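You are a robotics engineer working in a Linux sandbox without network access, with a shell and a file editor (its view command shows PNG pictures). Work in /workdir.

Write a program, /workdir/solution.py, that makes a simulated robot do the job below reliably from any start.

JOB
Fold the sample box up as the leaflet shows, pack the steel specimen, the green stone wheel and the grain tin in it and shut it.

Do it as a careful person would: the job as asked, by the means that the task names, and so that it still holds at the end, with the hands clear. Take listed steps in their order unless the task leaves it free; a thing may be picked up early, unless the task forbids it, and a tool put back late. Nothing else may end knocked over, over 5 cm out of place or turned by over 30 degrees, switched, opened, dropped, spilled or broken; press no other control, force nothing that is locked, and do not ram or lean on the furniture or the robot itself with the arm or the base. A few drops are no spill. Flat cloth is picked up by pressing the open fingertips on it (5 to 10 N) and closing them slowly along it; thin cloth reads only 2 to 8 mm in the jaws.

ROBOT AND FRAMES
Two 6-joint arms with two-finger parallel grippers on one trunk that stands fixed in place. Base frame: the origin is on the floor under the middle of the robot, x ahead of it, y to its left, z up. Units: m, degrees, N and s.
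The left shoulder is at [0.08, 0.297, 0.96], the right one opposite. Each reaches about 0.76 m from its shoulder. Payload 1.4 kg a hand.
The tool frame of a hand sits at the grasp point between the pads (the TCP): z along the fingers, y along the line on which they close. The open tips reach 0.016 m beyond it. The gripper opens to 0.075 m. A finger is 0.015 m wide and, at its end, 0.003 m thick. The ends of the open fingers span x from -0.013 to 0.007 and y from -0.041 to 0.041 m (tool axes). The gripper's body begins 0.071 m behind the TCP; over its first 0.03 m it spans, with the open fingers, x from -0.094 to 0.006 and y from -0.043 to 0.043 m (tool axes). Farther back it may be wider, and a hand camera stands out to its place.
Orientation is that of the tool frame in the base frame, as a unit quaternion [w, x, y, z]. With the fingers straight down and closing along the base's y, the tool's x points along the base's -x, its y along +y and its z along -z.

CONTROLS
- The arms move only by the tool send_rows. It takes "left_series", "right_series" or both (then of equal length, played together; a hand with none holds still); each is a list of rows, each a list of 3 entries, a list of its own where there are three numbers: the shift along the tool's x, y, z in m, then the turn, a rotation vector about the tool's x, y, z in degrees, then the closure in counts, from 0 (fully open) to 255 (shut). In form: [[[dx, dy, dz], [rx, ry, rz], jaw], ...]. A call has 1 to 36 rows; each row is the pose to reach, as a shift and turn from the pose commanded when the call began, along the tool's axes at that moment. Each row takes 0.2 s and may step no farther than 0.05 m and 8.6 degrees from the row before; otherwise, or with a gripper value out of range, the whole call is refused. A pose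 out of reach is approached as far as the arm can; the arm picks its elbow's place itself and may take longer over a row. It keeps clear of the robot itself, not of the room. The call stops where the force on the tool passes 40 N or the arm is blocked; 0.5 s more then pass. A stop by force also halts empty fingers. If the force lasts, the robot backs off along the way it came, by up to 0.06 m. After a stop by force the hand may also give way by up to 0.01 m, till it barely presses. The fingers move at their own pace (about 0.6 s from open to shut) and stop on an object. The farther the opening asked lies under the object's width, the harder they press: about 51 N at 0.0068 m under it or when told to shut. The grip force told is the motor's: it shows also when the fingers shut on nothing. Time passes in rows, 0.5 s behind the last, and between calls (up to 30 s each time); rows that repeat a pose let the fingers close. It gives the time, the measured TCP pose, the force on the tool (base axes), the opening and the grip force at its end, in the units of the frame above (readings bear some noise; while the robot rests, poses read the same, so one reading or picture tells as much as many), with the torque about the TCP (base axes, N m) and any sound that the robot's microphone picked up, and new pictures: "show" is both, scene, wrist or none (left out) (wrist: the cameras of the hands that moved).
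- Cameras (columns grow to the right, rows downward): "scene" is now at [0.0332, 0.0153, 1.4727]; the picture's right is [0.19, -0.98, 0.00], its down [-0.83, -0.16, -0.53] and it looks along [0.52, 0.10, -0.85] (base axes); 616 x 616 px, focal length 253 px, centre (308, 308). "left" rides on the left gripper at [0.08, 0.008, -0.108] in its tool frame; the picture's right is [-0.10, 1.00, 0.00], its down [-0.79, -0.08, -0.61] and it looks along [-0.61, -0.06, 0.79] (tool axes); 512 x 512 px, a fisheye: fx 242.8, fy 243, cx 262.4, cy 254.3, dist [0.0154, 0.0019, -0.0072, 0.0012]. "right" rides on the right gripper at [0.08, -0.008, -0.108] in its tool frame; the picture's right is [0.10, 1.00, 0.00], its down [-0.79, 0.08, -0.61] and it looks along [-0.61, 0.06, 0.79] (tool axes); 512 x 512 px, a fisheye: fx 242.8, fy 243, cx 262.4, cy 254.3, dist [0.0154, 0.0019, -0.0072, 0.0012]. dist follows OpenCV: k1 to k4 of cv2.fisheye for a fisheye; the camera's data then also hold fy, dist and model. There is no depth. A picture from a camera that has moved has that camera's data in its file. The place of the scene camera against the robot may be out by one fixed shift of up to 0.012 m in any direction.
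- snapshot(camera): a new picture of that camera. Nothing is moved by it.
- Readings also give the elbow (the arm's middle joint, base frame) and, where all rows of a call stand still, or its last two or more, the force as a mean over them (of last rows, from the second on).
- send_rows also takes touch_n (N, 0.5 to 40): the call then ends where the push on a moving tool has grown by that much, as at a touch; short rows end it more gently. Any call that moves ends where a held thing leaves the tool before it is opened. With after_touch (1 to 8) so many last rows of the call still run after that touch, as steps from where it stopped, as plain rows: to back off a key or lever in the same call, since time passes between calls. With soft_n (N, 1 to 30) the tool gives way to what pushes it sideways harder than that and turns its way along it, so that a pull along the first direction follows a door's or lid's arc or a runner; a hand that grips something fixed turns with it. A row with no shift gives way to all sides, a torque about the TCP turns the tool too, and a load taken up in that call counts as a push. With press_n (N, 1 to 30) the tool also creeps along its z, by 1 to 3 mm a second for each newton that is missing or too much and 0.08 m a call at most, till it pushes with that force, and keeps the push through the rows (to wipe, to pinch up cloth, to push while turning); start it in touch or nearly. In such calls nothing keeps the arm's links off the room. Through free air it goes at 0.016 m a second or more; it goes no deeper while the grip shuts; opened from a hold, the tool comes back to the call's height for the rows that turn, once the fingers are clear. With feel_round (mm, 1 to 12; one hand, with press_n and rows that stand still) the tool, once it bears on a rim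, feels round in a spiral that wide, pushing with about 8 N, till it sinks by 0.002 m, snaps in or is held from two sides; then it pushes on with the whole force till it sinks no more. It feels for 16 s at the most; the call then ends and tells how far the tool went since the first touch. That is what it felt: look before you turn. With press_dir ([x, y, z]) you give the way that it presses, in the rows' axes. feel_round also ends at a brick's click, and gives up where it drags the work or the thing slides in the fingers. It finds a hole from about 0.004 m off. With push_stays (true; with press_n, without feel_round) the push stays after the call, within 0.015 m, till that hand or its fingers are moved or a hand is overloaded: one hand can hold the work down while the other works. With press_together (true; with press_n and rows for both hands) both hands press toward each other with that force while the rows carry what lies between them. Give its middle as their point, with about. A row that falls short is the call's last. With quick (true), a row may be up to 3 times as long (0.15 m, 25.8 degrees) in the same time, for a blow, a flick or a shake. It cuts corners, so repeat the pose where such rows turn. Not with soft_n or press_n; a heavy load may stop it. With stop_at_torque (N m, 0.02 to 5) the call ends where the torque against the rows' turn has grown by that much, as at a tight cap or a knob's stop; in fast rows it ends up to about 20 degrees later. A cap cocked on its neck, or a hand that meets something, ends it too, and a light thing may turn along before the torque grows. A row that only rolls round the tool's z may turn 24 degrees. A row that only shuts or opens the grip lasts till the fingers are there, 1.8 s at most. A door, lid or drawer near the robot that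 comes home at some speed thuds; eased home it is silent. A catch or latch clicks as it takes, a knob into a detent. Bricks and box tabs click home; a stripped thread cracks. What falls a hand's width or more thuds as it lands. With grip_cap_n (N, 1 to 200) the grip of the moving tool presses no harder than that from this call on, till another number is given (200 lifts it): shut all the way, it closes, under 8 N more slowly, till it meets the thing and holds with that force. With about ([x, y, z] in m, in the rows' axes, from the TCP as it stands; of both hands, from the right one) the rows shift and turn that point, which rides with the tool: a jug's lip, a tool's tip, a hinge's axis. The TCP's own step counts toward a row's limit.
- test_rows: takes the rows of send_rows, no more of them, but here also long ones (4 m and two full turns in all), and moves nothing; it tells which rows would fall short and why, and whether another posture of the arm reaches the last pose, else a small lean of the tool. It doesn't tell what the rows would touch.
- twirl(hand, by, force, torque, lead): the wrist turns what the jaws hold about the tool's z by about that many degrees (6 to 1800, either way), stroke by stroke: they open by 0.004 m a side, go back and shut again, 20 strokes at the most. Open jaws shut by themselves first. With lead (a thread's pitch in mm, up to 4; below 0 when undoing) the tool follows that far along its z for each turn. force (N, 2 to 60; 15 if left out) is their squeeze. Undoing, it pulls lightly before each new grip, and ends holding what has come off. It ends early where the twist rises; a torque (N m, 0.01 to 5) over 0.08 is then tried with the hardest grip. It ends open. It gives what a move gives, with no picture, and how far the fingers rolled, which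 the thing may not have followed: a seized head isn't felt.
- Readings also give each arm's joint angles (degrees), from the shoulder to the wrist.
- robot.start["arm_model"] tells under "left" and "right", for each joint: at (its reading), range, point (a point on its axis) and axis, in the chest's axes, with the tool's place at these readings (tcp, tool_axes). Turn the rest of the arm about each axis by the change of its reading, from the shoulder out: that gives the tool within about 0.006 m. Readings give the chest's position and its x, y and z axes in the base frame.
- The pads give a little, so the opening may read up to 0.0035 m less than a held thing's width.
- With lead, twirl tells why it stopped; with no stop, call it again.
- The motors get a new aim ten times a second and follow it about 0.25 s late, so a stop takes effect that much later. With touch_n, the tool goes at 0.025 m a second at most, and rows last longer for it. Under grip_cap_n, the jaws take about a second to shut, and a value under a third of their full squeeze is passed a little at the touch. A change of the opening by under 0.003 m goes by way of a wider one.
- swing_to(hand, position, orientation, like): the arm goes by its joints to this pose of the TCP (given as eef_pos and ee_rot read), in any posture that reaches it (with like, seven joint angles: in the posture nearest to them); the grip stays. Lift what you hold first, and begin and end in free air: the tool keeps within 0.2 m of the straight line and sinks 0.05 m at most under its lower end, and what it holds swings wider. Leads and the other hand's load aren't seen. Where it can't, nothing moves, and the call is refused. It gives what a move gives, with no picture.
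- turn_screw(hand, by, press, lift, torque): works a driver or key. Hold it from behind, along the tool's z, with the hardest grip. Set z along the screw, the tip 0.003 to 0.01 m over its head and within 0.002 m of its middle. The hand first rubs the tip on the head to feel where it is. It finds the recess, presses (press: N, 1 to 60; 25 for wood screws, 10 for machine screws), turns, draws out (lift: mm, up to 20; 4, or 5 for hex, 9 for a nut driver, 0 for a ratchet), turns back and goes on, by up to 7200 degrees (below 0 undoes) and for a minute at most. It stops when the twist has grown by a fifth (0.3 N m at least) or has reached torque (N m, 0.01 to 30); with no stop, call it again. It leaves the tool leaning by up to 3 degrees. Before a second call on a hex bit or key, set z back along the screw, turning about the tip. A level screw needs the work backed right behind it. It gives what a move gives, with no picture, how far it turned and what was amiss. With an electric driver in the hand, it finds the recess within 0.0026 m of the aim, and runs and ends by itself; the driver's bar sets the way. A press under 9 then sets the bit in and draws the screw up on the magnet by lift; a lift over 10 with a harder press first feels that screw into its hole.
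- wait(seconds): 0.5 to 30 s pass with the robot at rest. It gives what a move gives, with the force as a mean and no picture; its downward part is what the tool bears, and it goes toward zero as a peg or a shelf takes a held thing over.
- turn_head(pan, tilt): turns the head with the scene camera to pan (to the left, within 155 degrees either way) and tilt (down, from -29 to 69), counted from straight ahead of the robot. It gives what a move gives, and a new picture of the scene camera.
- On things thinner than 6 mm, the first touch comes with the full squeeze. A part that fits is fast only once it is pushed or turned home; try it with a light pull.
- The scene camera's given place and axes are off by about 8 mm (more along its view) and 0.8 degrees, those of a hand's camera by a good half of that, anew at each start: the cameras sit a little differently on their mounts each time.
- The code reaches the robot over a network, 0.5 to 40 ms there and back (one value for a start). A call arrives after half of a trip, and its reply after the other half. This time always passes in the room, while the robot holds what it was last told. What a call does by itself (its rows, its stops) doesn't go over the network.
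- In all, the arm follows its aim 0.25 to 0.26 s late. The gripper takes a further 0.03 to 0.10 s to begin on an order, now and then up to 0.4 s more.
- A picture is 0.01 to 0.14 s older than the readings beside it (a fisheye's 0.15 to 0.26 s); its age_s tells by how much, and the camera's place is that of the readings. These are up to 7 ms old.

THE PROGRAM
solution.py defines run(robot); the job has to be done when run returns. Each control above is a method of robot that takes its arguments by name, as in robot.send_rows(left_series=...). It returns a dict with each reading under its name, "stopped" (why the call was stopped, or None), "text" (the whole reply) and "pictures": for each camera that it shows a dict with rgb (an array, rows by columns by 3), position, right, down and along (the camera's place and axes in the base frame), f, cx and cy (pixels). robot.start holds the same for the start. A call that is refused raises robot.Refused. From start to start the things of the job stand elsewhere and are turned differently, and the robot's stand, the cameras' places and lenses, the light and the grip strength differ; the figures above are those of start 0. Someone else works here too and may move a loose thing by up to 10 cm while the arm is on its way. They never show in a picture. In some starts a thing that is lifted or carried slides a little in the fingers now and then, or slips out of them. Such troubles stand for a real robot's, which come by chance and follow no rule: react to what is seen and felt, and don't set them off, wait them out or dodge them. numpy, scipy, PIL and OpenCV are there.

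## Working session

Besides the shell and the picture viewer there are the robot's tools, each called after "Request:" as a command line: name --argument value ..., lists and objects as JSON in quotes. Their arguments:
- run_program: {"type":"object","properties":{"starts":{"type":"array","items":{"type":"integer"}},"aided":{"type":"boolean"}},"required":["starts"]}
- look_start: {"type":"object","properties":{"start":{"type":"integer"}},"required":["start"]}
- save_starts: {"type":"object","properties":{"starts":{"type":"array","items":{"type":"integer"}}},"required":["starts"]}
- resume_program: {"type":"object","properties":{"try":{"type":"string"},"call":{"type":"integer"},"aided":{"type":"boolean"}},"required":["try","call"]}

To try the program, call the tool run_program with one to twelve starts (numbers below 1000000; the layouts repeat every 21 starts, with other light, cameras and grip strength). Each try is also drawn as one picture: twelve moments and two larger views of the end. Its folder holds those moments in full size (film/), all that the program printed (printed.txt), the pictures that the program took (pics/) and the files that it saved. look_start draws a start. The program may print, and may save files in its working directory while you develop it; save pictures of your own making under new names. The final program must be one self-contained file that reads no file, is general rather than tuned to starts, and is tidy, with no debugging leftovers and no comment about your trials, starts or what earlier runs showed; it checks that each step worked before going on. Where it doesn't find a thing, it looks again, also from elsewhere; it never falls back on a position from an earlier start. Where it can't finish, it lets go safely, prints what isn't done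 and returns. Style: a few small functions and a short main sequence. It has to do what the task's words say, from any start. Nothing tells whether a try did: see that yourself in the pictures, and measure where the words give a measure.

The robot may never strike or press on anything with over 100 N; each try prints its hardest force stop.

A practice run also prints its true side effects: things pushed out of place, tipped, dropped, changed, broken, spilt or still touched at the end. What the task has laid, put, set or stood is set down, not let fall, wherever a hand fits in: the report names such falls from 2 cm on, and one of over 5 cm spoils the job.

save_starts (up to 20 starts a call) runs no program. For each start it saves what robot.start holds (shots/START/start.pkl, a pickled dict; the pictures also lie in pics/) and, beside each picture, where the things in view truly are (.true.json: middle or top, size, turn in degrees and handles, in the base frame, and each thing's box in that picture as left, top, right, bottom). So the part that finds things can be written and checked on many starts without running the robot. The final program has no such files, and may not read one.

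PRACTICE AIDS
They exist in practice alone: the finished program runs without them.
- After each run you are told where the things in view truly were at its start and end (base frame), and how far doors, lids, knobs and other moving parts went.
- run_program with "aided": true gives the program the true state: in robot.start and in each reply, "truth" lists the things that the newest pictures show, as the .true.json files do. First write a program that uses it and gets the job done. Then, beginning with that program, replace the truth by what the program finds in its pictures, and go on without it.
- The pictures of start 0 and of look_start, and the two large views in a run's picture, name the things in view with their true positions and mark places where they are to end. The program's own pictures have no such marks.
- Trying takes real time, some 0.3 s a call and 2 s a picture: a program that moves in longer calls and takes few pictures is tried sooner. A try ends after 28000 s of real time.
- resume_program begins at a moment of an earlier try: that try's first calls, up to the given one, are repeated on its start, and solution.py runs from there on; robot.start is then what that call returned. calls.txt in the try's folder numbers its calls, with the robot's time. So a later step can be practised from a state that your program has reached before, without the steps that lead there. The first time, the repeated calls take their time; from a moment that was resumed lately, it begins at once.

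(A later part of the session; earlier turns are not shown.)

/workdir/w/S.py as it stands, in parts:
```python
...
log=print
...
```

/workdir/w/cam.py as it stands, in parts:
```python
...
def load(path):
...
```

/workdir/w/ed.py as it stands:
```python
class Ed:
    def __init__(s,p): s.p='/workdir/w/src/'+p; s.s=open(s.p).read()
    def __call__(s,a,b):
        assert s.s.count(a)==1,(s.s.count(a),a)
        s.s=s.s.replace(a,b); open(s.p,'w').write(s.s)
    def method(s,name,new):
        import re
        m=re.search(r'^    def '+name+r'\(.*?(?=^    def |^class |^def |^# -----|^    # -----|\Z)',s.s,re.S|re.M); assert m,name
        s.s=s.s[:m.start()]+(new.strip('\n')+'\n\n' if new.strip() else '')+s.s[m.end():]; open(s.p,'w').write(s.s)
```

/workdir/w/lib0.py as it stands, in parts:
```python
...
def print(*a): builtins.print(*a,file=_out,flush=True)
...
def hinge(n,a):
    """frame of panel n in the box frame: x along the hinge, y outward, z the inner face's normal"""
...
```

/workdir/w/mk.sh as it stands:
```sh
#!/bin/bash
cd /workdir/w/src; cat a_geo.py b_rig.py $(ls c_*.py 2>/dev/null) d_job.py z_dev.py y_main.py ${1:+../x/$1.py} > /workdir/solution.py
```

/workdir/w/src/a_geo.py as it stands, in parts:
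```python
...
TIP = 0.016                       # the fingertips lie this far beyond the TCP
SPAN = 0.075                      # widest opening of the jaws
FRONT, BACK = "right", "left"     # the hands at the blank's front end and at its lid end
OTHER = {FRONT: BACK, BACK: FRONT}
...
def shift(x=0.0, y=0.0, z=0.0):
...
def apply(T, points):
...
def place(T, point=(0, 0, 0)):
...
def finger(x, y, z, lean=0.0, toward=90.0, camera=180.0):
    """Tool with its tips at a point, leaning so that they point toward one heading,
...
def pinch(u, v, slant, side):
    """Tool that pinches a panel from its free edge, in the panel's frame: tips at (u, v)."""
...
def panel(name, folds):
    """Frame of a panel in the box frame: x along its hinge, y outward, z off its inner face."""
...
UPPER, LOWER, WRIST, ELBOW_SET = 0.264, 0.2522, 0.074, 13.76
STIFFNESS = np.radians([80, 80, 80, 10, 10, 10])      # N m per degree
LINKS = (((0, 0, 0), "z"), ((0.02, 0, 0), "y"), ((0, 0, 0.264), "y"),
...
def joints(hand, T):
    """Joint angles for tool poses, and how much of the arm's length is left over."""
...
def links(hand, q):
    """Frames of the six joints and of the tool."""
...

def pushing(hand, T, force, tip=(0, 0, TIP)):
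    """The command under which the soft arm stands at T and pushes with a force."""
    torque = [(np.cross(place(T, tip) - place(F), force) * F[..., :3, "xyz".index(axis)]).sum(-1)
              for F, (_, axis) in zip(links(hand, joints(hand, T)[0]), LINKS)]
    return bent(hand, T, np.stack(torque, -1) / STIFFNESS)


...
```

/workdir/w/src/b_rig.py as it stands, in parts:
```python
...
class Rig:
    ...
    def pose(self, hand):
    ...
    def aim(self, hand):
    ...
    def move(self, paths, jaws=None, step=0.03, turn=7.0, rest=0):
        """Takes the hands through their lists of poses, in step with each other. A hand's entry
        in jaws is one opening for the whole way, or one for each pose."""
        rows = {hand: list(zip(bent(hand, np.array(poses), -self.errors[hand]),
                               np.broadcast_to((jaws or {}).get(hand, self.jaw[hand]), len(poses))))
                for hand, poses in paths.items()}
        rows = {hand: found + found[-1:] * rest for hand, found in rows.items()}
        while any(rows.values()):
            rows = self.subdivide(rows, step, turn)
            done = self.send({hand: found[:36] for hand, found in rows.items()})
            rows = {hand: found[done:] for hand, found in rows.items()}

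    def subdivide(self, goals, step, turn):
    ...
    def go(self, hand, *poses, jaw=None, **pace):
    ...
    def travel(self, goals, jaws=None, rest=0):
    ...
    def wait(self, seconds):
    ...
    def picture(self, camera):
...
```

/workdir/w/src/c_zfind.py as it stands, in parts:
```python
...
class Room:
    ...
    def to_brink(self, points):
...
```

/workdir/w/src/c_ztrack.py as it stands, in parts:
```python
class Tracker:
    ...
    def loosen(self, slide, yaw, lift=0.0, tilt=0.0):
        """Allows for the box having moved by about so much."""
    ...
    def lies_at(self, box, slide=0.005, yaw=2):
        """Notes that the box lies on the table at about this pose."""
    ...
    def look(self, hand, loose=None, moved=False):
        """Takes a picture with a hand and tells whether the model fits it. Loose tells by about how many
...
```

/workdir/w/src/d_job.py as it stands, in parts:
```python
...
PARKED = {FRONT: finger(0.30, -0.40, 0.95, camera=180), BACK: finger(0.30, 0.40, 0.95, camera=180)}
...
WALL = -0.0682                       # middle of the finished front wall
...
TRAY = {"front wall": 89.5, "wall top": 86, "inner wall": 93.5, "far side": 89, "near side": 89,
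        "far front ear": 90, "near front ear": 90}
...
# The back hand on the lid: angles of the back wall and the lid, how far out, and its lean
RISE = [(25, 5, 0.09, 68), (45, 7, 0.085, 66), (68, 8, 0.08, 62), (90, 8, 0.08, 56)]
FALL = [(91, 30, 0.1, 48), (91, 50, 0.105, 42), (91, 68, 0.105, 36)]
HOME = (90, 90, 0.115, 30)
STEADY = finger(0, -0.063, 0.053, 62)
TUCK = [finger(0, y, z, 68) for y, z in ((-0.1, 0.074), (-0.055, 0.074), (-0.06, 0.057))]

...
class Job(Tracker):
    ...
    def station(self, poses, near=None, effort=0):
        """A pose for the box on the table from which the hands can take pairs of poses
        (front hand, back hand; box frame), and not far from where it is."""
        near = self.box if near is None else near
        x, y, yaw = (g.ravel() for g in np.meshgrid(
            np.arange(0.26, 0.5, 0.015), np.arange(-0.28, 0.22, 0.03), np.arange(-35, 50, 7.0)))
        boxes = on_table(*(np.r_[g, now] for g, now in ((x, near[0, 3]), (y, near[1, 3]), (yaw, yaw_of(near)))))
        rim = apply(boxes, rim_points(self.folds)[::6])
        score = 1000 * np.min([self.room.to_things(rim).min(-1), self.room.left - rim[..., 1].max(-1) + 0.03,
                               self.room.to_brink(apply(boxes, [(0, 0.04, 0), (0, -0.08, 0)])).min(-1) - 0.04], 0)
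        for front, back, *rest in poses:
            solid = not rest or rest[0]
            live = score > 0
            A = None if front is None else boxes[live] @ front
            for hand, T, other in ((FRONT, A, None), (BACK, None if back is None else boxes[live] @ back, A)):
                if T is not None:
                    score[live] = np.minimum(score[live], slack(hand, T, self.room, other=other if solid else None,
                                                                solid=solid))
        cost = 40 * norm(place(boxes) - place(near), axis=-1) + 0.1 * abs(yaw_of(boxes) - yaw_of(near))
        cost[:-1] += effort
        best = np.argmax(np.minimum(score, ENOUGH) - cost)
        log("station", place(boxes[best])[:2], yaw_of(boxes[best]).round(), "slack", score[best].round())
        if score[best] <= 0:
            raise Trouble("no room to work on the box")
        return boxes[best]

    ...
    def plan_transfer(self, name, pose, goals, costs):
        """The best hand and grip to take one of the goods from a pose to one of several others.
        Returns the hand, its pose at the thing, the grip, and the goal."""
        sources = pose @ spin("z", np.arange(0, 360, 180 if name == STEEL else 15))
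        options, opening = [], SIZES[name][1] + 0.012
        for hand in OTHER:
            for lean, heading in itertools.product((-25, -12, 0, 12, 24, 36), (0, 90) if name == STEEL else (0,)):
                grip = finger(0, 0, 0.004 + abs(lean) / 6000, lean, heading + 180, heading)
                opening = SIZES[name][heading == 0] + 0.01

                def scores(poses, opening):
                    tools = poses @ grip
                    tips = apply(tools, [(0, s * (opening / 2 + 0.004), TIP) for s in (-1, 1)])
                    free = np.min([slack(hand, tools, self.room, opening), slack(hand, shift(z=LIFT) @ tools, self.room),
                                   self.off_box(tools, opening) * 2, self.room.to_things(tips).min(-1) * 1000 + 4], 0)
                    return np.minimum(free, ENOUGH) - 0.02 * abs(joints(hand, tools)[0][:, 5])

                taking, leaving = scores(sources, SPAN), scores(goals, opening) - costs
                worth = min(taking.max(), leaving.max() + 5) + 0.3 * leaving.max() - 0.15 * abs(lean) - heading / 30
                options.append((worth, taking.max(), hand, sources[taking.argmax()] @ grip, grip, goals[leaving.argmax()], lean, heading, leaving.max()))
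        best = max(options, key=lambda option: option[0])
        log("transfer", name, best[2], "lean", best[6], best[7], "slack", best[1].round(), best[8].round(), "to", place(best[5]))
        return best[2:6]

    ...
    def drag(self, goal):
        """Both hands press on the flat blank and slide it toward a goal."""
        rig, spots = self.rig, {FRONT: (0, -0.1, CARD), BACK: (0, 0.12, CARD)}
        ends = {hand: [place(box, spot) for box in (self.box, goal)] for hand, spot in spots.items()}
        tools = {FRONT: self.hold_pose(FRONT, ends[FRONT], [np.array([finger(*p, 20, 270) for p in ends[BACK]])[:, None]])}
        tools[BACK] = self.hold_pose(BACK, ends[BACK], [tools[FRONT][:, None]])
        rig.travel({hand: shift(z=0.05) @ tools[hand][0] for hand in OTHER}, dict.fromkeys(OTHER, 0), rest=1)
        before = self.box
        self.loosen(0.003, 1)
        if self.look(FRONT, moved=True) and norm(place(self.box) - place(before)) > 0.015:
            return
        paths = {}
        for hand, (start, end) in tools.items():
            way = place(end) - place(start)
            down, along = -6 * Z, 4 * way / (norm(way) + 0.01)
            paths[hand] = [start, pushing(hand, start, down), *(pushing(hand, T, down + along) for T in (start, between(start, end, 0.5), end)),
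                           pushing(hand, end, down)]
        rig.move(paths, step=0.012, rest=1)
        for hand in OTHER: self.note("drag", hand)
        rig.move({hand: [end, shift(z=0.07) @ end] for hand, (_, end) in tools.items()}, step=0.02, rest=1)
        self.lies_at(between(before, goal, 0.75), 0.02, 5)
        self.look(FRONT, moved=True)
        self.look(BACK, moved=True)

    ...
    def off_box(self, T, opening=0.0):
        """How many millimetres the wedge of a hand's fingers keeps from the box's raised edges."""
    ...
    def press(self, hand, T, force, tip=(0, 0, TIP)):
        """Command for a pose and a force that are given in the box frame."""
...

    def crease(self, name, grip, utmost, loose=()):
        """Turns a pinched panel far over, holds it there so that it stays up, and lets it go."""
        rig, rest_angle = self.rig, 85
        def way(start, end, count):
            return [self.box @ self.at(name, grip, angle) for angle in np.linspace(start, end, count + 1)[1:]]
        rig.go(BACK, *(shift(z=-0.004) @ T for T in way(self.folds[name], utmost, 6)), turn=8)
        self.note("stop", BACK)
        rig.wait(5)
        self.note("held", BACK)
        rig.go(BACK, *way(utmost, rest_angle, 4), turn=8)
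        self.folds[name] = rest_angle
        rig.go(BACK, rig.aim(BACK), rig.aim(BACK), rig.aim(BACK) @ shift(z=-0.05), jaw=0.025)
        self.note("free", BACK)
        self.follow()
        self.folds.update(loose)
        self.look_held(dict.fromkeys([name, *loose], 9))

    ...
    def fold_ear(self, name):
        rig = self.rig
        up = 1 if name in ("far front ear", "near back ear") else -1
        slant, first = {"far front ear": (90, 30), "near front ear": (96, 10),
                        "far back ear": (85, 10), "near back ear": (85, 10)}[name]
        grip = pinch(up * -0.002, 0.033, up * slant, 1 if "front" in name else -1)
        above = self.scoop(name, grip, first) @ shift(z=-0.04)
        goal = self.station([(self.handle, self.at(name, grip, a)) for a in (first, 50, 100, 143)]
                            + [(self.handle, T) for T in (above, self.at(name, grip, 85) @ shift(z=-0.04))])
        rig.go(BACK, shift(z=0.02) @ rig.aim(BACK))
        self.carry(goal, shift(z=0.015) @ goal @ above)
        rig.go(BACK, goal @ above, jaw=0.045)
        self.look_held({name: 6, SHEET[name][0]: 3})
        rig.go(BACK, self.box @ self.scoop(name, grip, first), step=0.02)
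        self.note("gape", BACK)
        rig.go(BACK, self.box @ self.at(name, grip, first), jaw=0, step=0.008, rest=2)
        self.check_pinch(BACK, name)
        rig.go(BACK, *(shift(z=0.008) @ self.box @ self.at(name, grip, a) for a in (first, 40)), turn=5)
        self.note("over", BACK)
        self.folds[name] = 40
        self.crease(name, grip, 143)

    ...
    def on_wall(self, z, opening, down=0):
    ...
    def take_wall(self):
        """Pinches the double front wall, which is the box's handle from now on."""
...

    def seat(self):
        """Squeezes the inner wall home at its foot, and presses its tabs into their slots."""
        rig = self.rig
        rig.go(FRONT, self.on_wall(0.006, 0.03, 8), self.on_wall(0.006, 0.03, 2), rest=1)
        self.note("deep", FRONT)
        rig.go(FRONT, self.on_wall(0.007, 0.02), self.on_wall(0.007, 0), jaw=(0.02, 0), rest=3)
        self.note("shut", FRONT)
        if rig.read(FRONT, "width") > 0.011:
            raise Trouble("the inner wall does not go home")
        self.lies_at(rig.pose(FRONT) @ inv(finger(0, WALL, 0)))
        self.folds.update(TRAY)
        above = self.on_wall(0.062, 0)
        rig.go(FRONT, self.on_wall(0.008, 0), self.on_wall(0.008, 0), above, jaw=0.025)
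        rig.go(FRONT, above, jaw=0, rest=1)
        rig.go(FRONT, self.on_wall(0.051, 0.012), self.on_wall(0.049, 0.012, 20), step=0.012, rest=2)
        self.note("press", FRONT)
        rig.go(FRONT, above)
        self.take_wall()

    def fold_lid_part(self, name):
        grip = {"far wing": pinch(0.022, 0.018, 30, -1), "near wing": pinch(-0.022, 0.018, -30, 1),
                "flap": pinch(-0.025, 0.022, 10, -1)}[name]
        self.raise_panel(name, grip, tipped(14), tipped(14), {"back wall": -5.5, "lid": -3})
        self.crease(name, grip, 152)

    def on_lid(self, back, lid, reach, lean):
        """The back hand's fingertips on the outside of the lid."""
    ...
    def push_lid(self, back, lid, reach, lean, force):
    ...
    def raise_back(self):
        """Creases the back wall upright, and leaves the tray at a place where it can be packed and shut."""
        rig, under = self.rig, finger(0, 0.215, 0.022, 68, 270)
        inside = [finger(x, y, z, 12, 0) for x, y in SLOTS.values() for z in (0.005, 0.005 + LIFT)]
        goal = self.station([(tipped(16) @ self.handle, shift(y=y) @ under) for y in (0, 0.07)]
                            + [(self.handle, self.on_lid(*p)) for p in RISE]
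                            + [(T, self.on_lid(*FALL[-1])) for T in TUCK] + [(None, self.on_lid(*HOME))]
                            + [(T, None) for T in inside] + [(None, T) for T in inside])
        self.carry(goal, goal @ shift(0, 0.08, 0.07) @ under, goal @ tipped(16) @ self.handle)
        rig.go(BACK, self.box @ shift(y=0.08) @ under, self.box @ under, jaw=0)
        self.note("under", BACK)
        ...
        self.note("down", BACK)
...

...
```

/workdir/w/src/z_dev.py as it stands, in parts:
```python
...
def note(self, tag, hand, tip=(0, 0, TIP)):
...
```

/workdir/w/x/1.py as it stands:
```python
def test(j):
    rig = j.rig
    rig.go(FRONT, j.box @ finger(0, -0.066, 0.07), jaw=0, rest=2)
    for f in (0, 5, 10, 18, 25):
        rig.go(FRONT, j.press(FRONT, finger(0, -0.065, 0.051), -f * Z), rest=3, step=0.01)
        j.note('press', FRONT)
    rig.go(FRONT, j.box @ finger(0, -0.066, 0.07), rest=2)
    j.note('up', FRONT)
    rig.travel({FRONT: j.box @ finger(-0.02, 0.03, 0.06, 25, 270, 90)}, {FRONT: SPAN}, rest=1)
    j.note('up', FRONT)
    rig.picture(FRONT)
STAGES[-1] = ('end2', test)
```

```bash
cd /workdir/w; python3 - <<'E'
from ed import Ed
d=Ed('d_job.py')
d.method('seat','''
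    def seat(self):
        """Squeezes the inner wall home at its foot, and presses its tabs into their slots."""
        rig = self.rig
        rig.go(FRONT, self.on_wall(0.006, 0.03, 8), self.on_wall(0.006, 0.03, 2), rest=1)
        self.note("deep", FRONT)
        for opening in (0.02, 0.015, 0.0115, 0.008, 0.011, 0.015, 0.02):
            rig.go(FRONT, self.on_wall(0.007, opening), jaw=opening, rest=2)
            self.note("shut", FRONT)
        self.lies_at(rig.pose(FRONT) @ inv(finger(0, WALL + 0.006, 0)))
        self.folds.update(TRAY)
        rig.go(FRONT, rig.aim(FRONT), self.on_wall(0.07, 0.02), jaw=0.045)
        self.note("up", FRONT)
        rig.go(FRONT, self.box @ shift(z=0.015) @ STEADY, jaw=0, rest=1)
        rig.go(FRONT, self.box @ STEADY, self.press(FRONT, STEADY, -12 * Z), step=0.012, rest=2)
        self.note("press", FRONT)
        rig.go(FRONT, self.box @ shift(z=0.015) @ STEADY)
        self.take_wall()
''')
d('STEADY = finger(0, -0.063, 0.053, 62)','STEADY = finger(0, -0.061, 0.053, 58)')
d('''    def crease(self, name, grip, utmost, loose=()):''','''    def crease(self, name, grip, utmost, loose=()):''')
d('rig, rest_angle = self.rig, 85','rig, rest_angle = self.rig, 0.565 * utmost')
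d('self.crease(name, grip, 152)\n','self.crease(name, grip, 114 if name == "flap" else 155)\n')
d('''        grip = pinch(up * -0.002, 0.033, up * slant, 1 if "front" in name else -1)
''','''        front = "front" in name
        grip = pinch(up * (-0.002 if front else 0.006), 0.033 if front else 0.035, up * slant, 1 if front else -1)
        utmost = 143 if front else 152
''')
d('for a in (first, 50, 100, 143)]','for a in (first, 50, 100, utmost)]')
d('self.crease(name, grip, 143)','self.crease(name, grip, utmost)')
d('RISE = [(25, 5, 0.09, 68), (45, 7, 0.085, 66), (68, 8, 0.08, 62), (90, 8, 0.08, 56)]','RISE = [(25, 5, 0.07, 68), (45, 6, 0.065, 66), (68, 6, 0.06, 62), (90, 6, 0.06, 56)]')
d('FALL = [(91, 30, 0.1, 48), (91, 50, 0.105, 42), (91, 68, 0.105, 36)]','FALL = [(91, 30, 0.1, 48), (90, 50, 0.105, 42), (88, 66, 0.105, 36)]')
d('under = self.rig, finger(0, 0.215, 0.022, 68, 270)','under = self.rig, finger(0, 0.2, 0.02, 68, 270)')
d('TUCK = [finger(0, y, z, 68) for y, z in ((-0.1, 0.074), (-0.055, 0.074), (-0.06, 0.057))]','TUCK = [finger(0, y, z, 68) for y, z in ((-0.11, 0.09), (-0.05, 0.08), (-0.06, 0.055))]')
d('along = -6 * Z, 4 * way / (norm(way) + 0.01)','along = -6 * Z, 4.3 * way / (norm(way) + 0.002)')
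d('self.room.to_brink(apply(boxes, [(0, 0.04, 0), (0, -0.08, 0)])).min(-1) - 0.04], 0)','2 * self.room.to_brink(apply(boxes, [(0, 0.04, 0), (0, -0.08, 0)])).min(-1) - 0.06], 0)')
d('self.off_box(tools, opening) * 2,','self.off_box(tools, opening) * 1.5 + 10,')
d('for lean, heading in itertools.product((-25, -12, 0, 12, 24, 36),','for lean, heading in itertools.product((-25, -12, 0, 12, 24),')
d('- 0.15 * abs(lean) -','- 0.2 * abs(lean + 3) -')
d.method('shut','''
    def on_flap(self, folds, force):
        """Command for the front hand's fingertips to push the flap toward the lid's hinge."""
        T = finger(*place(panel("flap", {**self.folds, **folds}), (0, 0.026, -0.003)), 68)
        return self.press(FRONT, T, force * np.array([0, 0.98, -0.2]))

    def shut(self):
        rig = self.rig
        rig.travel({BACK: PARKED[BACK]})
        rig.travel({FRONT: self.box @ finger(0, WALL - 0.03, 0.1, 20)}, {FRONT: SPAN}, rest=1)
        self.loosen(0.004, 2)
        self.look(FRONT, {"back wall": 8, "lid": 8}, moved=True)
        behind = self.box @ shift(y=0.09) @ self.on_lid(*RISE[1])
        rig.travel({FRONT: self.box @ shift(z=0.03) @ STEADY, BACK: shift(z=0.12) @ behind}, dict.fromkeys(OTHER, 0))
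        rig.move({FRONT: [self.box @ STEADY, self.press(FRONT, STEADY, -8 * Z)], BACK: [behind, behind]})
        self.note("steady", FRONT)
        rig.go(BACK, *(self.push_lid(*p, 1.5) for p in RISE[1:]), rest=1)
        self.note("rise", BACK)
        for p in FALL[:2]:
            rig.go(BACK, self.push_lid(*p, 1.7), rest=1)
            self.note("fall", BACK)
        rig.go(FRONT, self.box @ shift(z=0.005) @ STEADY, self.box @ shift(y=-0.03, z=0.01) @ STEADY, self.box @ TUCK[0], step=0.02)
        rig.go(BACK, self.push_lid(*FALL[2], 1.5), rest=1)
        self.note("fall", BACK)
        self.folds.update({"back wall": 88, "lid": 66, "far back ear": 90, "near back ear": 90})
        self.look(FRONT, {"back wall": 3, "lid": 6, "flap": 4})
        rest = self.folds["flap"]
        rig.go(FRONT, shift(z=0.003) @ self.on_flap({"flap": rest - 15}, 0), *(self.on_flap({"flap": a}, f) for a, f in ((rest, 0), (85, 2), (105, 4.3))), step=0.012, rest=1)
        self.note("tuck", FRONT)
        rig.move({FRONT: [self.on_flap({"back wall": 88, "lid": 78, "flap": 103}, 4.3)], BACK: [self.push_lid(88, 80, 0.105, 34, 2.5)]}, step=0.008, rest=1)
        self.note("in", FRONT)
        rig.go(FRONT, self.box @ shift(y=-0.04, z=0.005) @ TUCK[2])
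        self.note("off", FRONT)
        rig.go(BACK, self.push_lid(*HOME, 8), step=0.012, rest=2)
        self.note("home", BACK)
        rig.wait(4)
        rig.go(BACK, self.push_lid(*HOME, 0.1), self.box @ shift(z=0.09) @ self.on_lid(*HOME), step=0.012)
        rig.picture("scene")
        self.note("left", BACK)
        rig.wait(10)
        rig.picture("scene")
        self.note("later", BACK)
''')
a=Ed('a_geo.py')
a('''def pushing(hand''','''def within_limits(hand, T):
    """Tool poses, turned about the fingertips as far as the ends of the wrist's joints demand."""
    tips = place(T, (0, 0, TIP))
    for _ in range(12):
        reached = links(hand, np.clip(joints(hand, T)[0], -LIMITS, LIMITS))[-1]
        T = shift(*0.6 * (tips - place(reached, (0, 0, TIP))).T) @ reached
    return reached


def pushing(hand''')
a('STIFFNESS =','LIMITS = np.array([150, 180, 88, 89, 89, 119])\nSTIFFNESS =')
b=Ed('b_rig.py')
b('''        while any(rows.values()):
            rows = self.subdivide(rows, step, turn)
''','''        if any(self.jaw[hand] == 0 < found[0][1] for hand, found in rows.items()):
            rows = {hand: [(self.sent[hand], found[0][1])] + found for hand, found in rows.items()}
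        while any(rows.values()):
            rows = self.subdivide(rows, step, turn)
            rows = self.subdivide({hand: list(zip(within_limits(hand, np.array([T for T, _ in found])), (jaw for _, jaw in found)))
                                   for hand, found in rows.items()}, 0.049, 8.5)
''')
E
./mk.sh; cat > /tmp/t1.py <<'E'
import sys; sys.path.insert(0,'/workdir/w')
from S import *
import pickle
st=pickle.load(open('/workdir/shots/0/start.pkl','rb'))
print([ (j['range']) for j in st['arm_model']['left']['joints']] if 'joints' in st['arm_model']['left'] else st['arm_model']['left'])
rng=np.random.default_rng(0); n=4000
T=finger(*rng.uniform((0.25,-0.1,0.75,0,0,0),(0.55,0.4,0.9,70,360,360),(n,6)).T)
q,sp=joints('left',T); ex=(abs(q)-LIMITS).max(1)
R=within_limits('left',T); e=norm(place(R,(0,0,TIP))-place(T,(0,0,TIP)),axis=-1)*1000
ang=np.degrees(Rotation.from_matrix((inv(T)@R)[:,:3,:3]).magnitude())
for lo,hi in ((-999,0),(0,3),(3,10)):
    m=(ex>lo)&(ex<=hi)&(sp>0.005); print(lo,hi,m.sum(),e[m].max().round(2),np.median(e[m]).round(2),ang[m].max().round(1),np.median(ang[m]).round(1))
E
python3 /tmp/t1.py | cut -c1-600
```

```text
{'at': [9.75, 4.58, 0.0, 101.53, 73.86, 90.25, 9.72], 'range': [[-148.0, 173.0], [-88.0, 118.0], [0.0, 0.0], [2.0, 175.0], [-88.0, 88.0], [2.0, 178.0], [-118.0, 118.0]], 'point': [[0.06, 0.3, -0.0409], [0.0797, 0.2966, 0.0], [0.0797, 0.2966, 0.0], [0.1005, 0.293, 0.2632], [0.3489, 0.2503, 0.2528], [0.3878, 0.2436, 0.1788], [0.349, 0.2505, 0.1435]], 'axis': [[0.0, 0.0, -1.0], [0.1694, 0.9855, 0.0], [0.0, 0.0, 0.0], [0.1694, 0.9855, 0.0], [0.1694, 0.9855, 0.0], [0.9855, -0.1694, 0.0006], [-0.0013, -0.0041, 1.0]], 'slides': [False, False, False, False, False, False, False], 'tcp': [0.3051, 0.251,
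-999 0 1832 0.07 0.07 0.0 0.0
0 3 66 17.28 0.07 23.3 1.7
3 10 180 254.01 0.07 74.7 6.9
```

```bash
cd /workdir/w; sed -i 's/LIMITS = np.array(\[150, 180, 88, 89, 89, 119\])/LIMITS = np.array([145, 115, 85, 87.3, 87.3, 117.3])/; s/for _ in range(12):\n        reached/XX/' src/a_geo.py; python3 - <<'E'
from ed import Ed
a=Ed('a_geo.py'); a('for _ in range(12):','for _ in range(4):')
E
./mk.sh; cat >> /tmp/t1.py <<'E'
for j in (2,3,4,5):
  for s in (1,-1):
    m=(s*q[:,j]-LIMITS[j]>0)&(ex<5)&(sp>0.005)
    if m.any(): print(j,s,m.sum(),e[m].max().round(1),np.median(e[m]).round(1),ang[m].max().round(1),np.median(ang[m]).round(1))
E
python3 /tmp/t1.py | tail -n +2; python3 mock2.py 8 | grep "MOCK\|TROUBLE\|transfer\|Error\|mock time"
```

```text
-999 0 1773 0.07 0.07 0.0 0.0
0 3 86 54.4 0.18 14.3 1.5
3 10 171 186.71 0.41 30.9 6.7
2 1 9 113.6 10.8 26.8 2.1
3 1 58 1.8 0.7 6.4 2.4
3 -1 2 0.4 0.4 1.6 1.3
5 1 41 1.1 0.1 5.1 2.9
5 -1 29 7.4 0.1 6.4 2.8
transfer steel specimen right lean 0 0 slack 20.0 21.0 to [ 0.51 -0.33  0.74]
transfer green stone wheel right lean 0 0 slack 22.0 19.0 to [ 0.42 -0.39  0.74]
transfer steel specimen right lean 12 0 slack 21.0 17.0 to [ 0.39 -0.01  0.74]
transfer green stone wheel right lean 0 0 slack 22.0 21.0 to [ 0.36 -0.06  0.74]
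transfer grain tin left lean 12 0 slack 22.0 16.0 to [ 0.42 -0.06  0.74]
mock time 486 calls 284
```

```bash
cd /workdir/w; python3 - <<'E'
from ed import Ed
a=Ed('a_geo.py'); a('''    tips = place(T, (0, 0, TIP))
    for _''','''    if (abs(joints(hand, T)[0]) <= LIMITS).all():
        return T
    tips = place(T, (0, 0, TIP))
    for _''')
E
./mk.sh; cat > t.sh <<'E'
#!/bin/bash
# t.sh nruns nlines: tails
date; for d in $(ls -d /workdir/runs/* | tail -${1:-1}); do echo "## $(basename $d) $(grep '====' $d/out.txt | tail -1)"; tail -${2:-3} $d/out.txt | cut -c1-${3:-200}; done
E
cat > g.sh <<'E'
#!/bin/bash
# g.sh nruns from to: section of logs
for d in $(ls -d /workdir/runs/* | tail -${1:-1}); do echo "## $(basename $d)"; sed -n "/$2/,/${3:-ZZZ}/p" $d/out.txt | grep -v "${4:-^station\|^hold [0-9]}" | sed 's/ y0 z0 t0//; s/ y0 z1 t0//' | cut -c1-170; done
E
chmod +x t.sh g.sh; nproc
```

```text
2
```

Request:
run_program --starts '[4,0,1,2]' --aided true

```text
start 4: the program ran to its end; ended at 591 s after 326 calls; force stops 0; side effects: none; picture: runs/065_start4/film.png
truly, at the start (base frame, m): sample box middle [0.518, 0.155, 0.741], turned 28.0 degrees; steel specimen middle [0.378, -0.121, 0.75], turned -155.0 degrees; sample box inside top [0.517, 0.156, 0.743], turned 28.0 degrees; green stone wheel middle [0.422, -0.208, 0.749], turned -78.0 degrees; grain tin middle [0.428, 0.502, 0.749], turned -67.0 degrees; sample box left lid wing middle [0.346, 0.278, 0.741], turned to 0.0 degrees (shut 90.0, open 0.0); sample box left back ear middle [0.38, 0.19, 0.741], turned to 0.0 degrees (shut 90.0, open 0.0); sample box left front ear middle [0.469, 0.019, 0.741], turned to -0.0 degrees (shut 90.0, open 0.0); sample box left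 side middle [0.424, 0.106, 0.741], turned to -0.0 degrees (shut 90.0, open 0.0); sample box lid middle [0.431, 0.32, 0.741], turned to -0.0 degrees (shut 90.0, open 0.0); sample box lid flap middle [0.392, 0.396, 0.741], turned to 0.0 degrees (shut 90.0, open 0.0); sample box back wall middle [0.473, 0.239, 0.741], turned to -0.0 degrees (shut 90.0, open 0.0); sample box right lid wing middle [0.514, 0.366, 0.741], turned to 0.0 degrees (shut 90.0, open 0.0); sample box front wall middle [0.562, 0.07, 0.741], turned to -0.0 degrees (shut 90.0, open 0.0); sample box right back ear middle [0.567, 0.288, 0.741], turned to 0.0 degrees (shut 90.0, open 0.0); sample box wall top middle [0.575, 0.045, 0.741], turned to -0.0 degrees (shut 90.0, open 0.0)
truly, at the end (base frame, m): sample box middle [0.386, -0.045, 0.741], turned 2.0 degrees; steel specimen middle [0.378, -0.011, 0.753], turned -179.0 degrees; sample box inside top [0.386, -0.043, 0.743], turned 2.0 degrees; green stone wheel middle [0.352, -0.06, 0.752], turned -36.0 degrees; grain tin middle [0.421, -0.059, 0.752], turned -104.0 degrees; sample box wall top middle [0.388, -0.114, 0.79], turned to 82.1 degrees (shut 90.0, open 0.0); sample box front wall middle [0.388, -0.117, 0.766], turned to 89.5 degrees (shut 90.0, open 0.0); sample box inner wall middle [0.388, -0.11, 0.767], turned to 96.9 degrees (shut 90.0, open 0.0); sample box left front ear middle [0.335, -0.115, 0.766], turned to 89.6 degrees (shut 90.0, open 0.0); sample box lid middle [0.386, -0.038, 0.788], turned to 94.0 degrees (shut 90.0, open 0.0); sample box left side middle [0.304, -0.048, 0.766], turned to 89.7 degrees (shut 90.0, open 0.0); sample box left lid wing middle [0.308, -0.043, 0.77], turned to 88.5 degrees (shut 90.0, open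 0.0); sample box right side middle [0.467, -0.043, 0.766], turned to 89.6 degrees (shut 90.0, open 0.0); sample box right lid wing middle [0.463, -0.038, 0.77], turned to 89.3 degrees (shut 90.0, open 0.0); sample box back wall middle [0.384, 0.027, 0.766], turned to 87.5 degrees (shut 90.0, open 0.0); sample box left back ear middle [0.329, 0.022, 0.766], turned to 89.4 degrees (shut 90.0, open 0.0)
truly, parts that move: sample box left lid wing turns from 90 (shut) to 0 (open) degrees: 0 at the start, -1.4 to 153.9 on the way, 88.5 at the end; sample box left back ear turns from 90 (shut) to 0 (open) degrees: 0 at the start, -27.8 to 152 on the way, 89.4 at the end; sample box left front ear turns from 90 (shut) to 0 (open) degrees: -0 at the start, -27.8 to 141.8 on the way, 89.6 at the end; sample box left side turns from 90 (shut) to 0 (open) degrees: -0 at the start, -0 to 148.2 on the way, 89.7 at the end; sample box lid turns from 90 (shut) to 0 (open) degrees: -0 at the start, -6.5 to 94 on the way, 94 at the end; sample box lid flap turns from 90 (shut) to 0 (open) degrees: 0 at the start, 0 to 112.3 on the way, 85.6 at the end; sample box back wall turns from 90 (shut) to 0 (open) degrees: -0 at the start, -5.3 to 90.6 on the way, 87.5 at the end; sample box right lid wing turns from 90 (shut) to 0 (open) degrees: 0 at the start, 0 to 155.9 on the way, 89.3 at the end

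start 0: the program ran to its end; ended at 553 s after 311 calls; force stops 0; side effects: none; picture: runs/065_start0/film.png
truly, at the start (base frame, m): sample box middle [0.495, 0.217, 0.741], turned 147.0 degrees; steel specimen middle [0.62, -0.164, 0.75], turned -50.0 degrees; sample box inside top [0.494, 0.215, 0.743], turned 147.0 degrees; green stone wheel middle [0.452, -0.206, 0.749], turned -73.0 degrees; grain tin middle [0.541, 0.446, 0.749], turned 117.0 degrees; sample box lid flap middle [0.349, -0.013, 0.741], turned to 0.0 degrees (shut 90.0, open 0.0); sample box right back ear middle [0.355, 0.193, 0.741], turned to 0.0 degrees (shut 90.0, open 0.0); sample box right side middle [0.406, 0.274, 0.741], turned to 0.0 degrees (shut 90.0, open 0.0); sample box right lid wing middle [0.313, 0.109, 0.741], turned to 0.0 degrees (shut 90.0, open 0.0); sample box lid middle [0.395, 0.06, 0.741], turned to -0.0 degrees (shut 90.0, open 0.0); sample box left lid wing middle [0.473, 0.006, 0.741], turned to 0.0 degrees (shut 90.0, open 0.0); sample box back wall middle [0.443, 0.136, 0.741], turned to -0.0 degrees (shut 90.0, open 0.0); sample box right front ear middle [0.458, 0.356, 0.741], turned to -0.0 degrees (shut 90.0, open 0.0); sample box front wall middle [0.546, 0.298, 0.741], turned to -0.0 degrees (shut 90.0, open 0.0); sample box wall top middle [0.561, 0.321, 0.741], turned to -0.0 degrees (shut 90.0, open 0.0); sample box left back ear middle [0.533, 0.08, 0.741], turned to 0.0 degrees (shut 90.0, open 0.0)
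truly, at the end (base frame, m): sample box middle [0.34, 0.287, 0.741], turned 163.0 degrees; steel specimen middle [0.337, 0.241, 0.753], turned -19.0 degrees; sample box inside top [0.34, 0.286, 0.743], turned 163.0 degrees; green stone wheel middle [0.368, 0.058, 0.749], turned -153.0 degrees; grain tin middle [0.432, 0.07, 0.749], turned 102.0 degrees; sample box left back ear middle [0.372, 0.205, 0.766], turned to 87.4 degrees (shut 90.0, open 0.0); sample box left lid wing middle [0.365, 0.106, 0.815], turned to 89.3 degrees (shut 90.0, open 0.0); sample box left side middle [0.418, 0.263, 0.766], turned to 89.5 degrees (shut 90.0, open 0.0); sample box back wall middle [0.313, 0.199, 0.754], turned to 30.2 degrees (shut 90.0, open 0.0); sample box lid middle [0.289, 0.124, 0.798], turned to -1.2 degrees (shut 90.0, open 0.0); sample box lid flap middle [0.272, 0.069, 0.85], turned to 63.7 degrees (shut 90.0, open 0.0); sample box right back ear middle [0.267, 0.238, 0.766], turned to 87.7 degrees (shut 90.0, open 0.0); sample box wall top middle [0.361, 0.353, 0.79], turned to 81.4 degrees (shut 90.0, open 0.0); sample box inner wall middle [0.36, 0.349, 0.767], turned to 97.6 degrees (shut 90.0, open 0.0); sample box right lid wing middle [0.217, 0.153, 0.815], turned to 88.2 degrees (shut 90.0, open 0.0); sample box front wall middle [0.362, 0.356, 0.766], turned to 89.5 degrees (shut 90.0, open 0.0)
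truly, parts that move: sample box lid flap turns from 90 (shut) to 0 (open) degrees: 0 at the start, 0 to 111.1 on the way, 63.7 at the end; sample box right back ear turns from 90 (shut) to 0 (open) degrees: 0 at the start, -27.1 to 151.1 on the way, 87.7 at the end; sample box right side turns from 90 (shut) to 0 (open) degrees: 0 at the start, 0 to 147.7 on the way, 89 at the end; sample box right lid wing turns from 90 (shut) to 0 (open) degrees: 0 at the start, 0 to 153.7 on the way, 88.2 at the end; sample box lid turns from 90 (shut) to 0 (open) degrees: -0 at the start, -8.7 to 12.5 on the way, -1.2 at the end; sample box left lid wing turns from 90 (shut) to 0 (open) degrees: 0 at the start, 0 to 155.5 on the way, 89.3 at the end; sample box back wall turns from 90 (shut) to 0 (open) degrees: -0 at the start, -6.1 to 82.3 on the way, 30.2 at the end; sample box right front ear turns from 90 (shut) to 0 (open) degrees: -0 at the start, -26.7 to 141.7 on the way, 89.6 at the end

start 1: the program ran to its end; ended at 570 s after 324 calls; force stops 1, the hardest at 43 N; side effects: sample box roll is still touched; picture: runs/065_start1/film.png
truly, at the start (base frame, m): sample box middle [0.327, 0.007, 0.741], turned 151.0 degrees; steel specimen middle [0.34, -0.325, 0.75], turned 123.0 degrees; sample box inside top [0.327, 0.005, 0.743], turned 151.0 degrees; green stone wheel middle [0.448, -0.263, 0.749], turned 102.0 degrees; grain tin middle [0.252, 0.206, 0.749], turned -16.0 degrees; sample box right side middle [0.235, 0.057, 0.741], turned to -0.0 degrees (shut 90.0, open 0.0); sample box left lid wing middle [0.321, -0.205, 0.741], turned to 0.0 degrees (shut 90.0, open 0.0); sample box right front ear middle [0.281, 0.143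, 0.741], turned to -0.0 degrees (shut 90.0, open 0.0); sample box right back ear middle [0.189, -0.026, 0.741], turned to 0.0 degrees (shut 90.0, open 0.0); sample box lid middle [0.238, -0.157, 0.741], turned to -0.0 degrees (shut 90.0, open 0.0); sample box left back ear middle [0.375, -0.127, 0.741], turned to 0.0 degrees (shut 90.0, open 0.0); sample box front wall middle [0.373, 0.091, 0.741], turned to -0.0 degrees (shut 90.0, open 0.0); sample box back wall middle [0.282, -0.077, 0.741], turned to -0.0 degrees (shut 90.0, open 0.0); sample box lid flap middle [0.197, -0.232, 0.741], turned to 0.0 degrees (shut 90.0, open 0.0); sample box wall top middle [0.386, 0.115, 0.741], turned to -0.0 degrees (shut 90.0, open 0.0); sample box inner wall middle [0.399, 0.139, 0.741], turned to 0.0 degrees (shut 90.0, open 0.0)
truly, at the end (base frame, m): sample box middle [0.206, 0.397, 0.741], turned -155.0 degrees; steel specimen middle [0.439, 0.074, 0.75], turned -179.0 degrees; sample box inside top [0.206, 0.395, 0.743], turned -155.0 degrees; green stone wheel middle [0.453, 0.165, 0.749], turned 173.0 degrees; grain tin middle [0.175, 0.493, 0.749], turned -6.0 degrees; sample box wall top middle [0.176, 0.459, 0.79], turned to 83.3 degrees (shut 90.0, open 0.0); sample box front wall middle [0.175, 0.462, 0.766], turned to 89.4 degrees (shut 90.0, open 0.0); sample box inner wall middle [0.178, 0.455, 0.767], turned to 95.7 degrees (shut 90.0, open 0.0); sample box left side middle [0.28, 0.432, 0.766], turned to 89.0 degrees (shut 90.0, open 0.0); sample box left back ear middle [0.285, 0.357, 0.766], turned to 85.2 degrees (shut 90.0, open 0.0); sample box right back ear middle [0.185, 0.311, 0.766], turned to 87.8 degrees (shut 90.0, open 0.0); sample box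 back wall middle [0.244, 0.315, 0.756], turned to 36.9 degrees (shut 90.0, open 0.0); sample box left lid wing middle [0.341, 0.29, 0.826], turned to 90.5 degrees (shut 90.0, open 0.0); sample box lid middle [0.275, 0.249, 0.81], turned to -0.2 degrees (shut 90.0, open 0.0); sample box right lid wing middle [0.202, 0.224, 0.826], turned to 87.9 degrees (shut 90.0, open 0.0); sample box lid flap middle [0.297, 0.204, 0.869], turned to 63.6 degrees (shut 90.0, open 0.0)
truly, parts that move: sample box right side turns from 90 (shut) to 0 (open) degrees: -0 at the start, -0 to 147.7 on the way, 89 at the end; sample box left lid wing turns from 90 (shut) to 0 (open) degrees: 0 at the start, 0 to 156.5 on the way, 90.5 at the end; sample box right front ear turns from 90 (shut) to 0 (open) degrees: -0 at the start, -26.8 to 141.1 on the way, 89.6 at the end; sample box right back ear turns from 90 (shut) to 0 (open) degrees: 0 at the start, -27.3 to 152 on the way, 87.8 at the end; sample box lid turns from 90 (shut) to 0 (open) degrees: -0 at the start, -6.2 to 12.4 on the way, -0.2 at the end; sample box left back ear turns from 90 (shut) to 0 (open) degrees: 0 at the start, -36.8 to 147.7 on the way, 85.2 at the end; sample box front wall turns from 90 (shut) to 0 (open) degrees: -0 at the start, -2.1 to 92.4 on the way, 89.4 at the end; sample box back wall turns from 90 (shut) to 0 (open) degrees: -0 at the start, -7.7 to 82.1 on the way, 36.9 at the end

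start 2: the program ran to its end; ended at 385 s after 223 calls; force stops 0; side effects: sample box front is still touched; sample box roll is still touched; sample box inner is still touched; picture: runs/065_start2/film.png
truly, at the start (base frame, m): sample box middle [0.444, 0.047, 0.741], turned -27.0 degrees; steel specimen middle [0.344, -0.19, 0.75], turned 116.0 degrees; sample box inside top [0.444, 0.049, 0.743], turned -27.0 degrees; green stone wheel middle [0.44, -0.276, 0.749], turned -58.0 degrees; grain tin middle [0.371, 0.327, 0.749], turned -88.0 degrees; sample box left side middle [0.349, 0.094, 0.741], turned to -0.0 degrees (shut 90.0, open 0.0); sample box left back ear middle [0.392, 0.179, 0.741], turned to 0.0 degrees (shut 90.0, open 0.0); sample box left front ear middle [0.306, 0.007, 0.741], turned to -0.0 degrees (shut 90.0, open 0.0); sample box inner wall middle [0.376, -0.087, 0.741], turned to 0.0 degrees (shut 90.0, open 0.0); sample box left lid wing middle [0.443, 0.259, 0.741], turned to 0.0 degrees (shut 90.0, open 0.0); sample box wall top middle [0.388, -0.063, 0.741], turned to -0.0 degrees (shut 90.0, open 0.0); sample box back wall middle [0.486, 0.133, 0.741], turned to -0.0 degrees (shut 90.0, open 0.0); sample box front wall middle [0.401, -0.039, 0.741], turned to -0.0 degrees (shut 90.0, open 0.0); sample box lid middle [0.527, 0.214, 0.741], turned to 0.0 degrees (shut 90.0, open 0.0); sample box right front ear middle [0.494, -0.087, 0.741], turned to -0.0 degrees (shut 90.0, open 0.0); sample box right side middle [0.538, 0.0, 0.741], turned to -0.0 degrees (shut 90.0, open 0.0)
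truly, at the end (base frame, m): sample box middle [0.362, 0.083, 0.75], turned -9.0 degrees; steel specimen middle [0.347, -0.397, 0.75], turned 179.0 degrees; sample box inside top [0.362, 0.085, 0.752], turned -9.0 degrees; green stone wheel middle [0.493, -0.338, 0.749], turned -19.0 degrees; grain tin middle [0.425, 0.472, 0.749], turned -53.0 degrees; sample box front wall middle [0.349, 0.007, 0.781], turned to 71.8 degrees (shut 90.0, open 0.0); sample box inner wall middle [0.351, 0.024, 0.805], turned to 111.3 degrees (shut 90.0, open 0.0); sample box wall top middle [0.348, 0.002, 0.808], turned to 6.7 degrees (shut 90.0, open 0.0); sample box left front ear middle [0.3, 0.037, 0.777], turned to 111.8 degrees (shut 90.0, open 0.0); sample box right front ear middle [0.403, 0.009, 0.783], turned to 87.9 degrees (shut 90.0, open 0.0); sample box left side middle [0.282, 0.098, 0.772], turned to 92.1 degrees (shut 90.0, open 0.0); sample box right side middle [0.443, 0.072, 0.777], turned to 88.0 degrees (shut 90.0, open 0.0); sample box lid middle [0.392, 0.266, 0.744], turned to 0.2 degrees (shut 90.0, open 0.0); sample box left back ear middle [0.32, 0.162, 0.765], turned to 87.1 degrees (shut 90.0, open 0.0); sample box right back ear middle [0.428, 0.145, 0.77], turned to 86.9 degrees (shut 90.0, open 0.0); sample box back wall middle [0.377, 0.177, 0.744], turned to 5.2 degrees (shut 90.0, open 0.0)
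truly, parts that move: sample box left side turns from 90 (shut) to 0 (open) degrees: -0 at the start, -0 to 148.3 on the way, 92.1 at the end; sample box left back ear turns from 90 (shut) to 0 (open) degrees: 0 at the start, -27.8 to 151.3 on the way, 87.1 at the end; sample box left front ear turns from 90 (shut) to 0 (open) degrees: -0 at the start, -27.8 to 141.3 on the way, 111.8 at the end; sample box inner wall turns from 90 (shut) to 0 (open) degrees: 0 at the start, 0 to 126.7 on the way, 111.3 at the end; sample box left lid wing turns from 90 (shut) to 0 (open) degrees: 0 at the start, 0 to 0.8 on the way, 0.7 at the end; sample box wall top turns from 90 (shut) to 0 (open) degrees: -0 at the start, -1.9 to 57.6 on the way, 6.7 at the end; sample box back wall turns from 90 (shut) to 0 (open) degrees: -0 at the start, -1.2 to 5.2 on the way, 5.2 at the end; sample box front wall turns from 90 (shut) to 0 (open) degrees: -0 at the start, -2.1 to 92.4 on the way, 71.8 at the end
```

```bash
cd /workdir/w; ./t.sh 4 3
```

```text
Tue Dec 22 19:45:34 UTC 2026
## 065_start0 ==== end2 (call 310)
left   t=541 l (0 -40 131.8) F(-0.9 0.6 -0.6) w=0.3 g=38 box(-68 -231) y16 z0 t0 
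later  t=552 l (0 -41 133.2) F(-0.3 0.0 0.1) w=0.3 g=38 box(-68 -231) y16 z0 t0 
==== end2 (call 310)
## 065_start1 ==== grain tin (call 312)
   SOUND heard: click, click ['heard']
    stopped in row 5 (left hand): the force on the tool passed its limit at 43 N (the readings []
TROUBLE stopped in row 5 (left hand): the force on the tool passed its limit at 43 N (the readings are from after the stop); the commanded pose is now the measured one ['line 938, in pack', 'line 887,
## 065_start2 ==== seat (call 207)
press  t=379 r (-8 -83 16.6) F(-1.2 0.8 3.9) w=39.1 g=48 box(-11 -37) y0 z51 t44 F=80 T=-2 I=124 lid=-4 
wall   t=385 r (0 -68 26.6) F(1.1 -0.5 0.4) w=44.6 g=51 box(1 -11) y0 z9 t6 s=92 ef=112 F=72 T=7 I=111 B=5 lid=0 
TROUBLE the front wall is not in the fingers ['line 1315, in seat', 'line 1295, in take_wall']
## 065_start4 ==== end2 (call 325)
left   t=579 l (0 -42 131.4) F(0.2 -0.0 0.2) w=0.0 g=42 box(4 0) y0 z0 t0 B=88 lid=94 
later  t=590 l (0 -42 132.7) F(-0.5 -0.6 -0.0) w=0.0 g=42 box(4 0) y0 z0 t0 
==== end2 (call 325)
```

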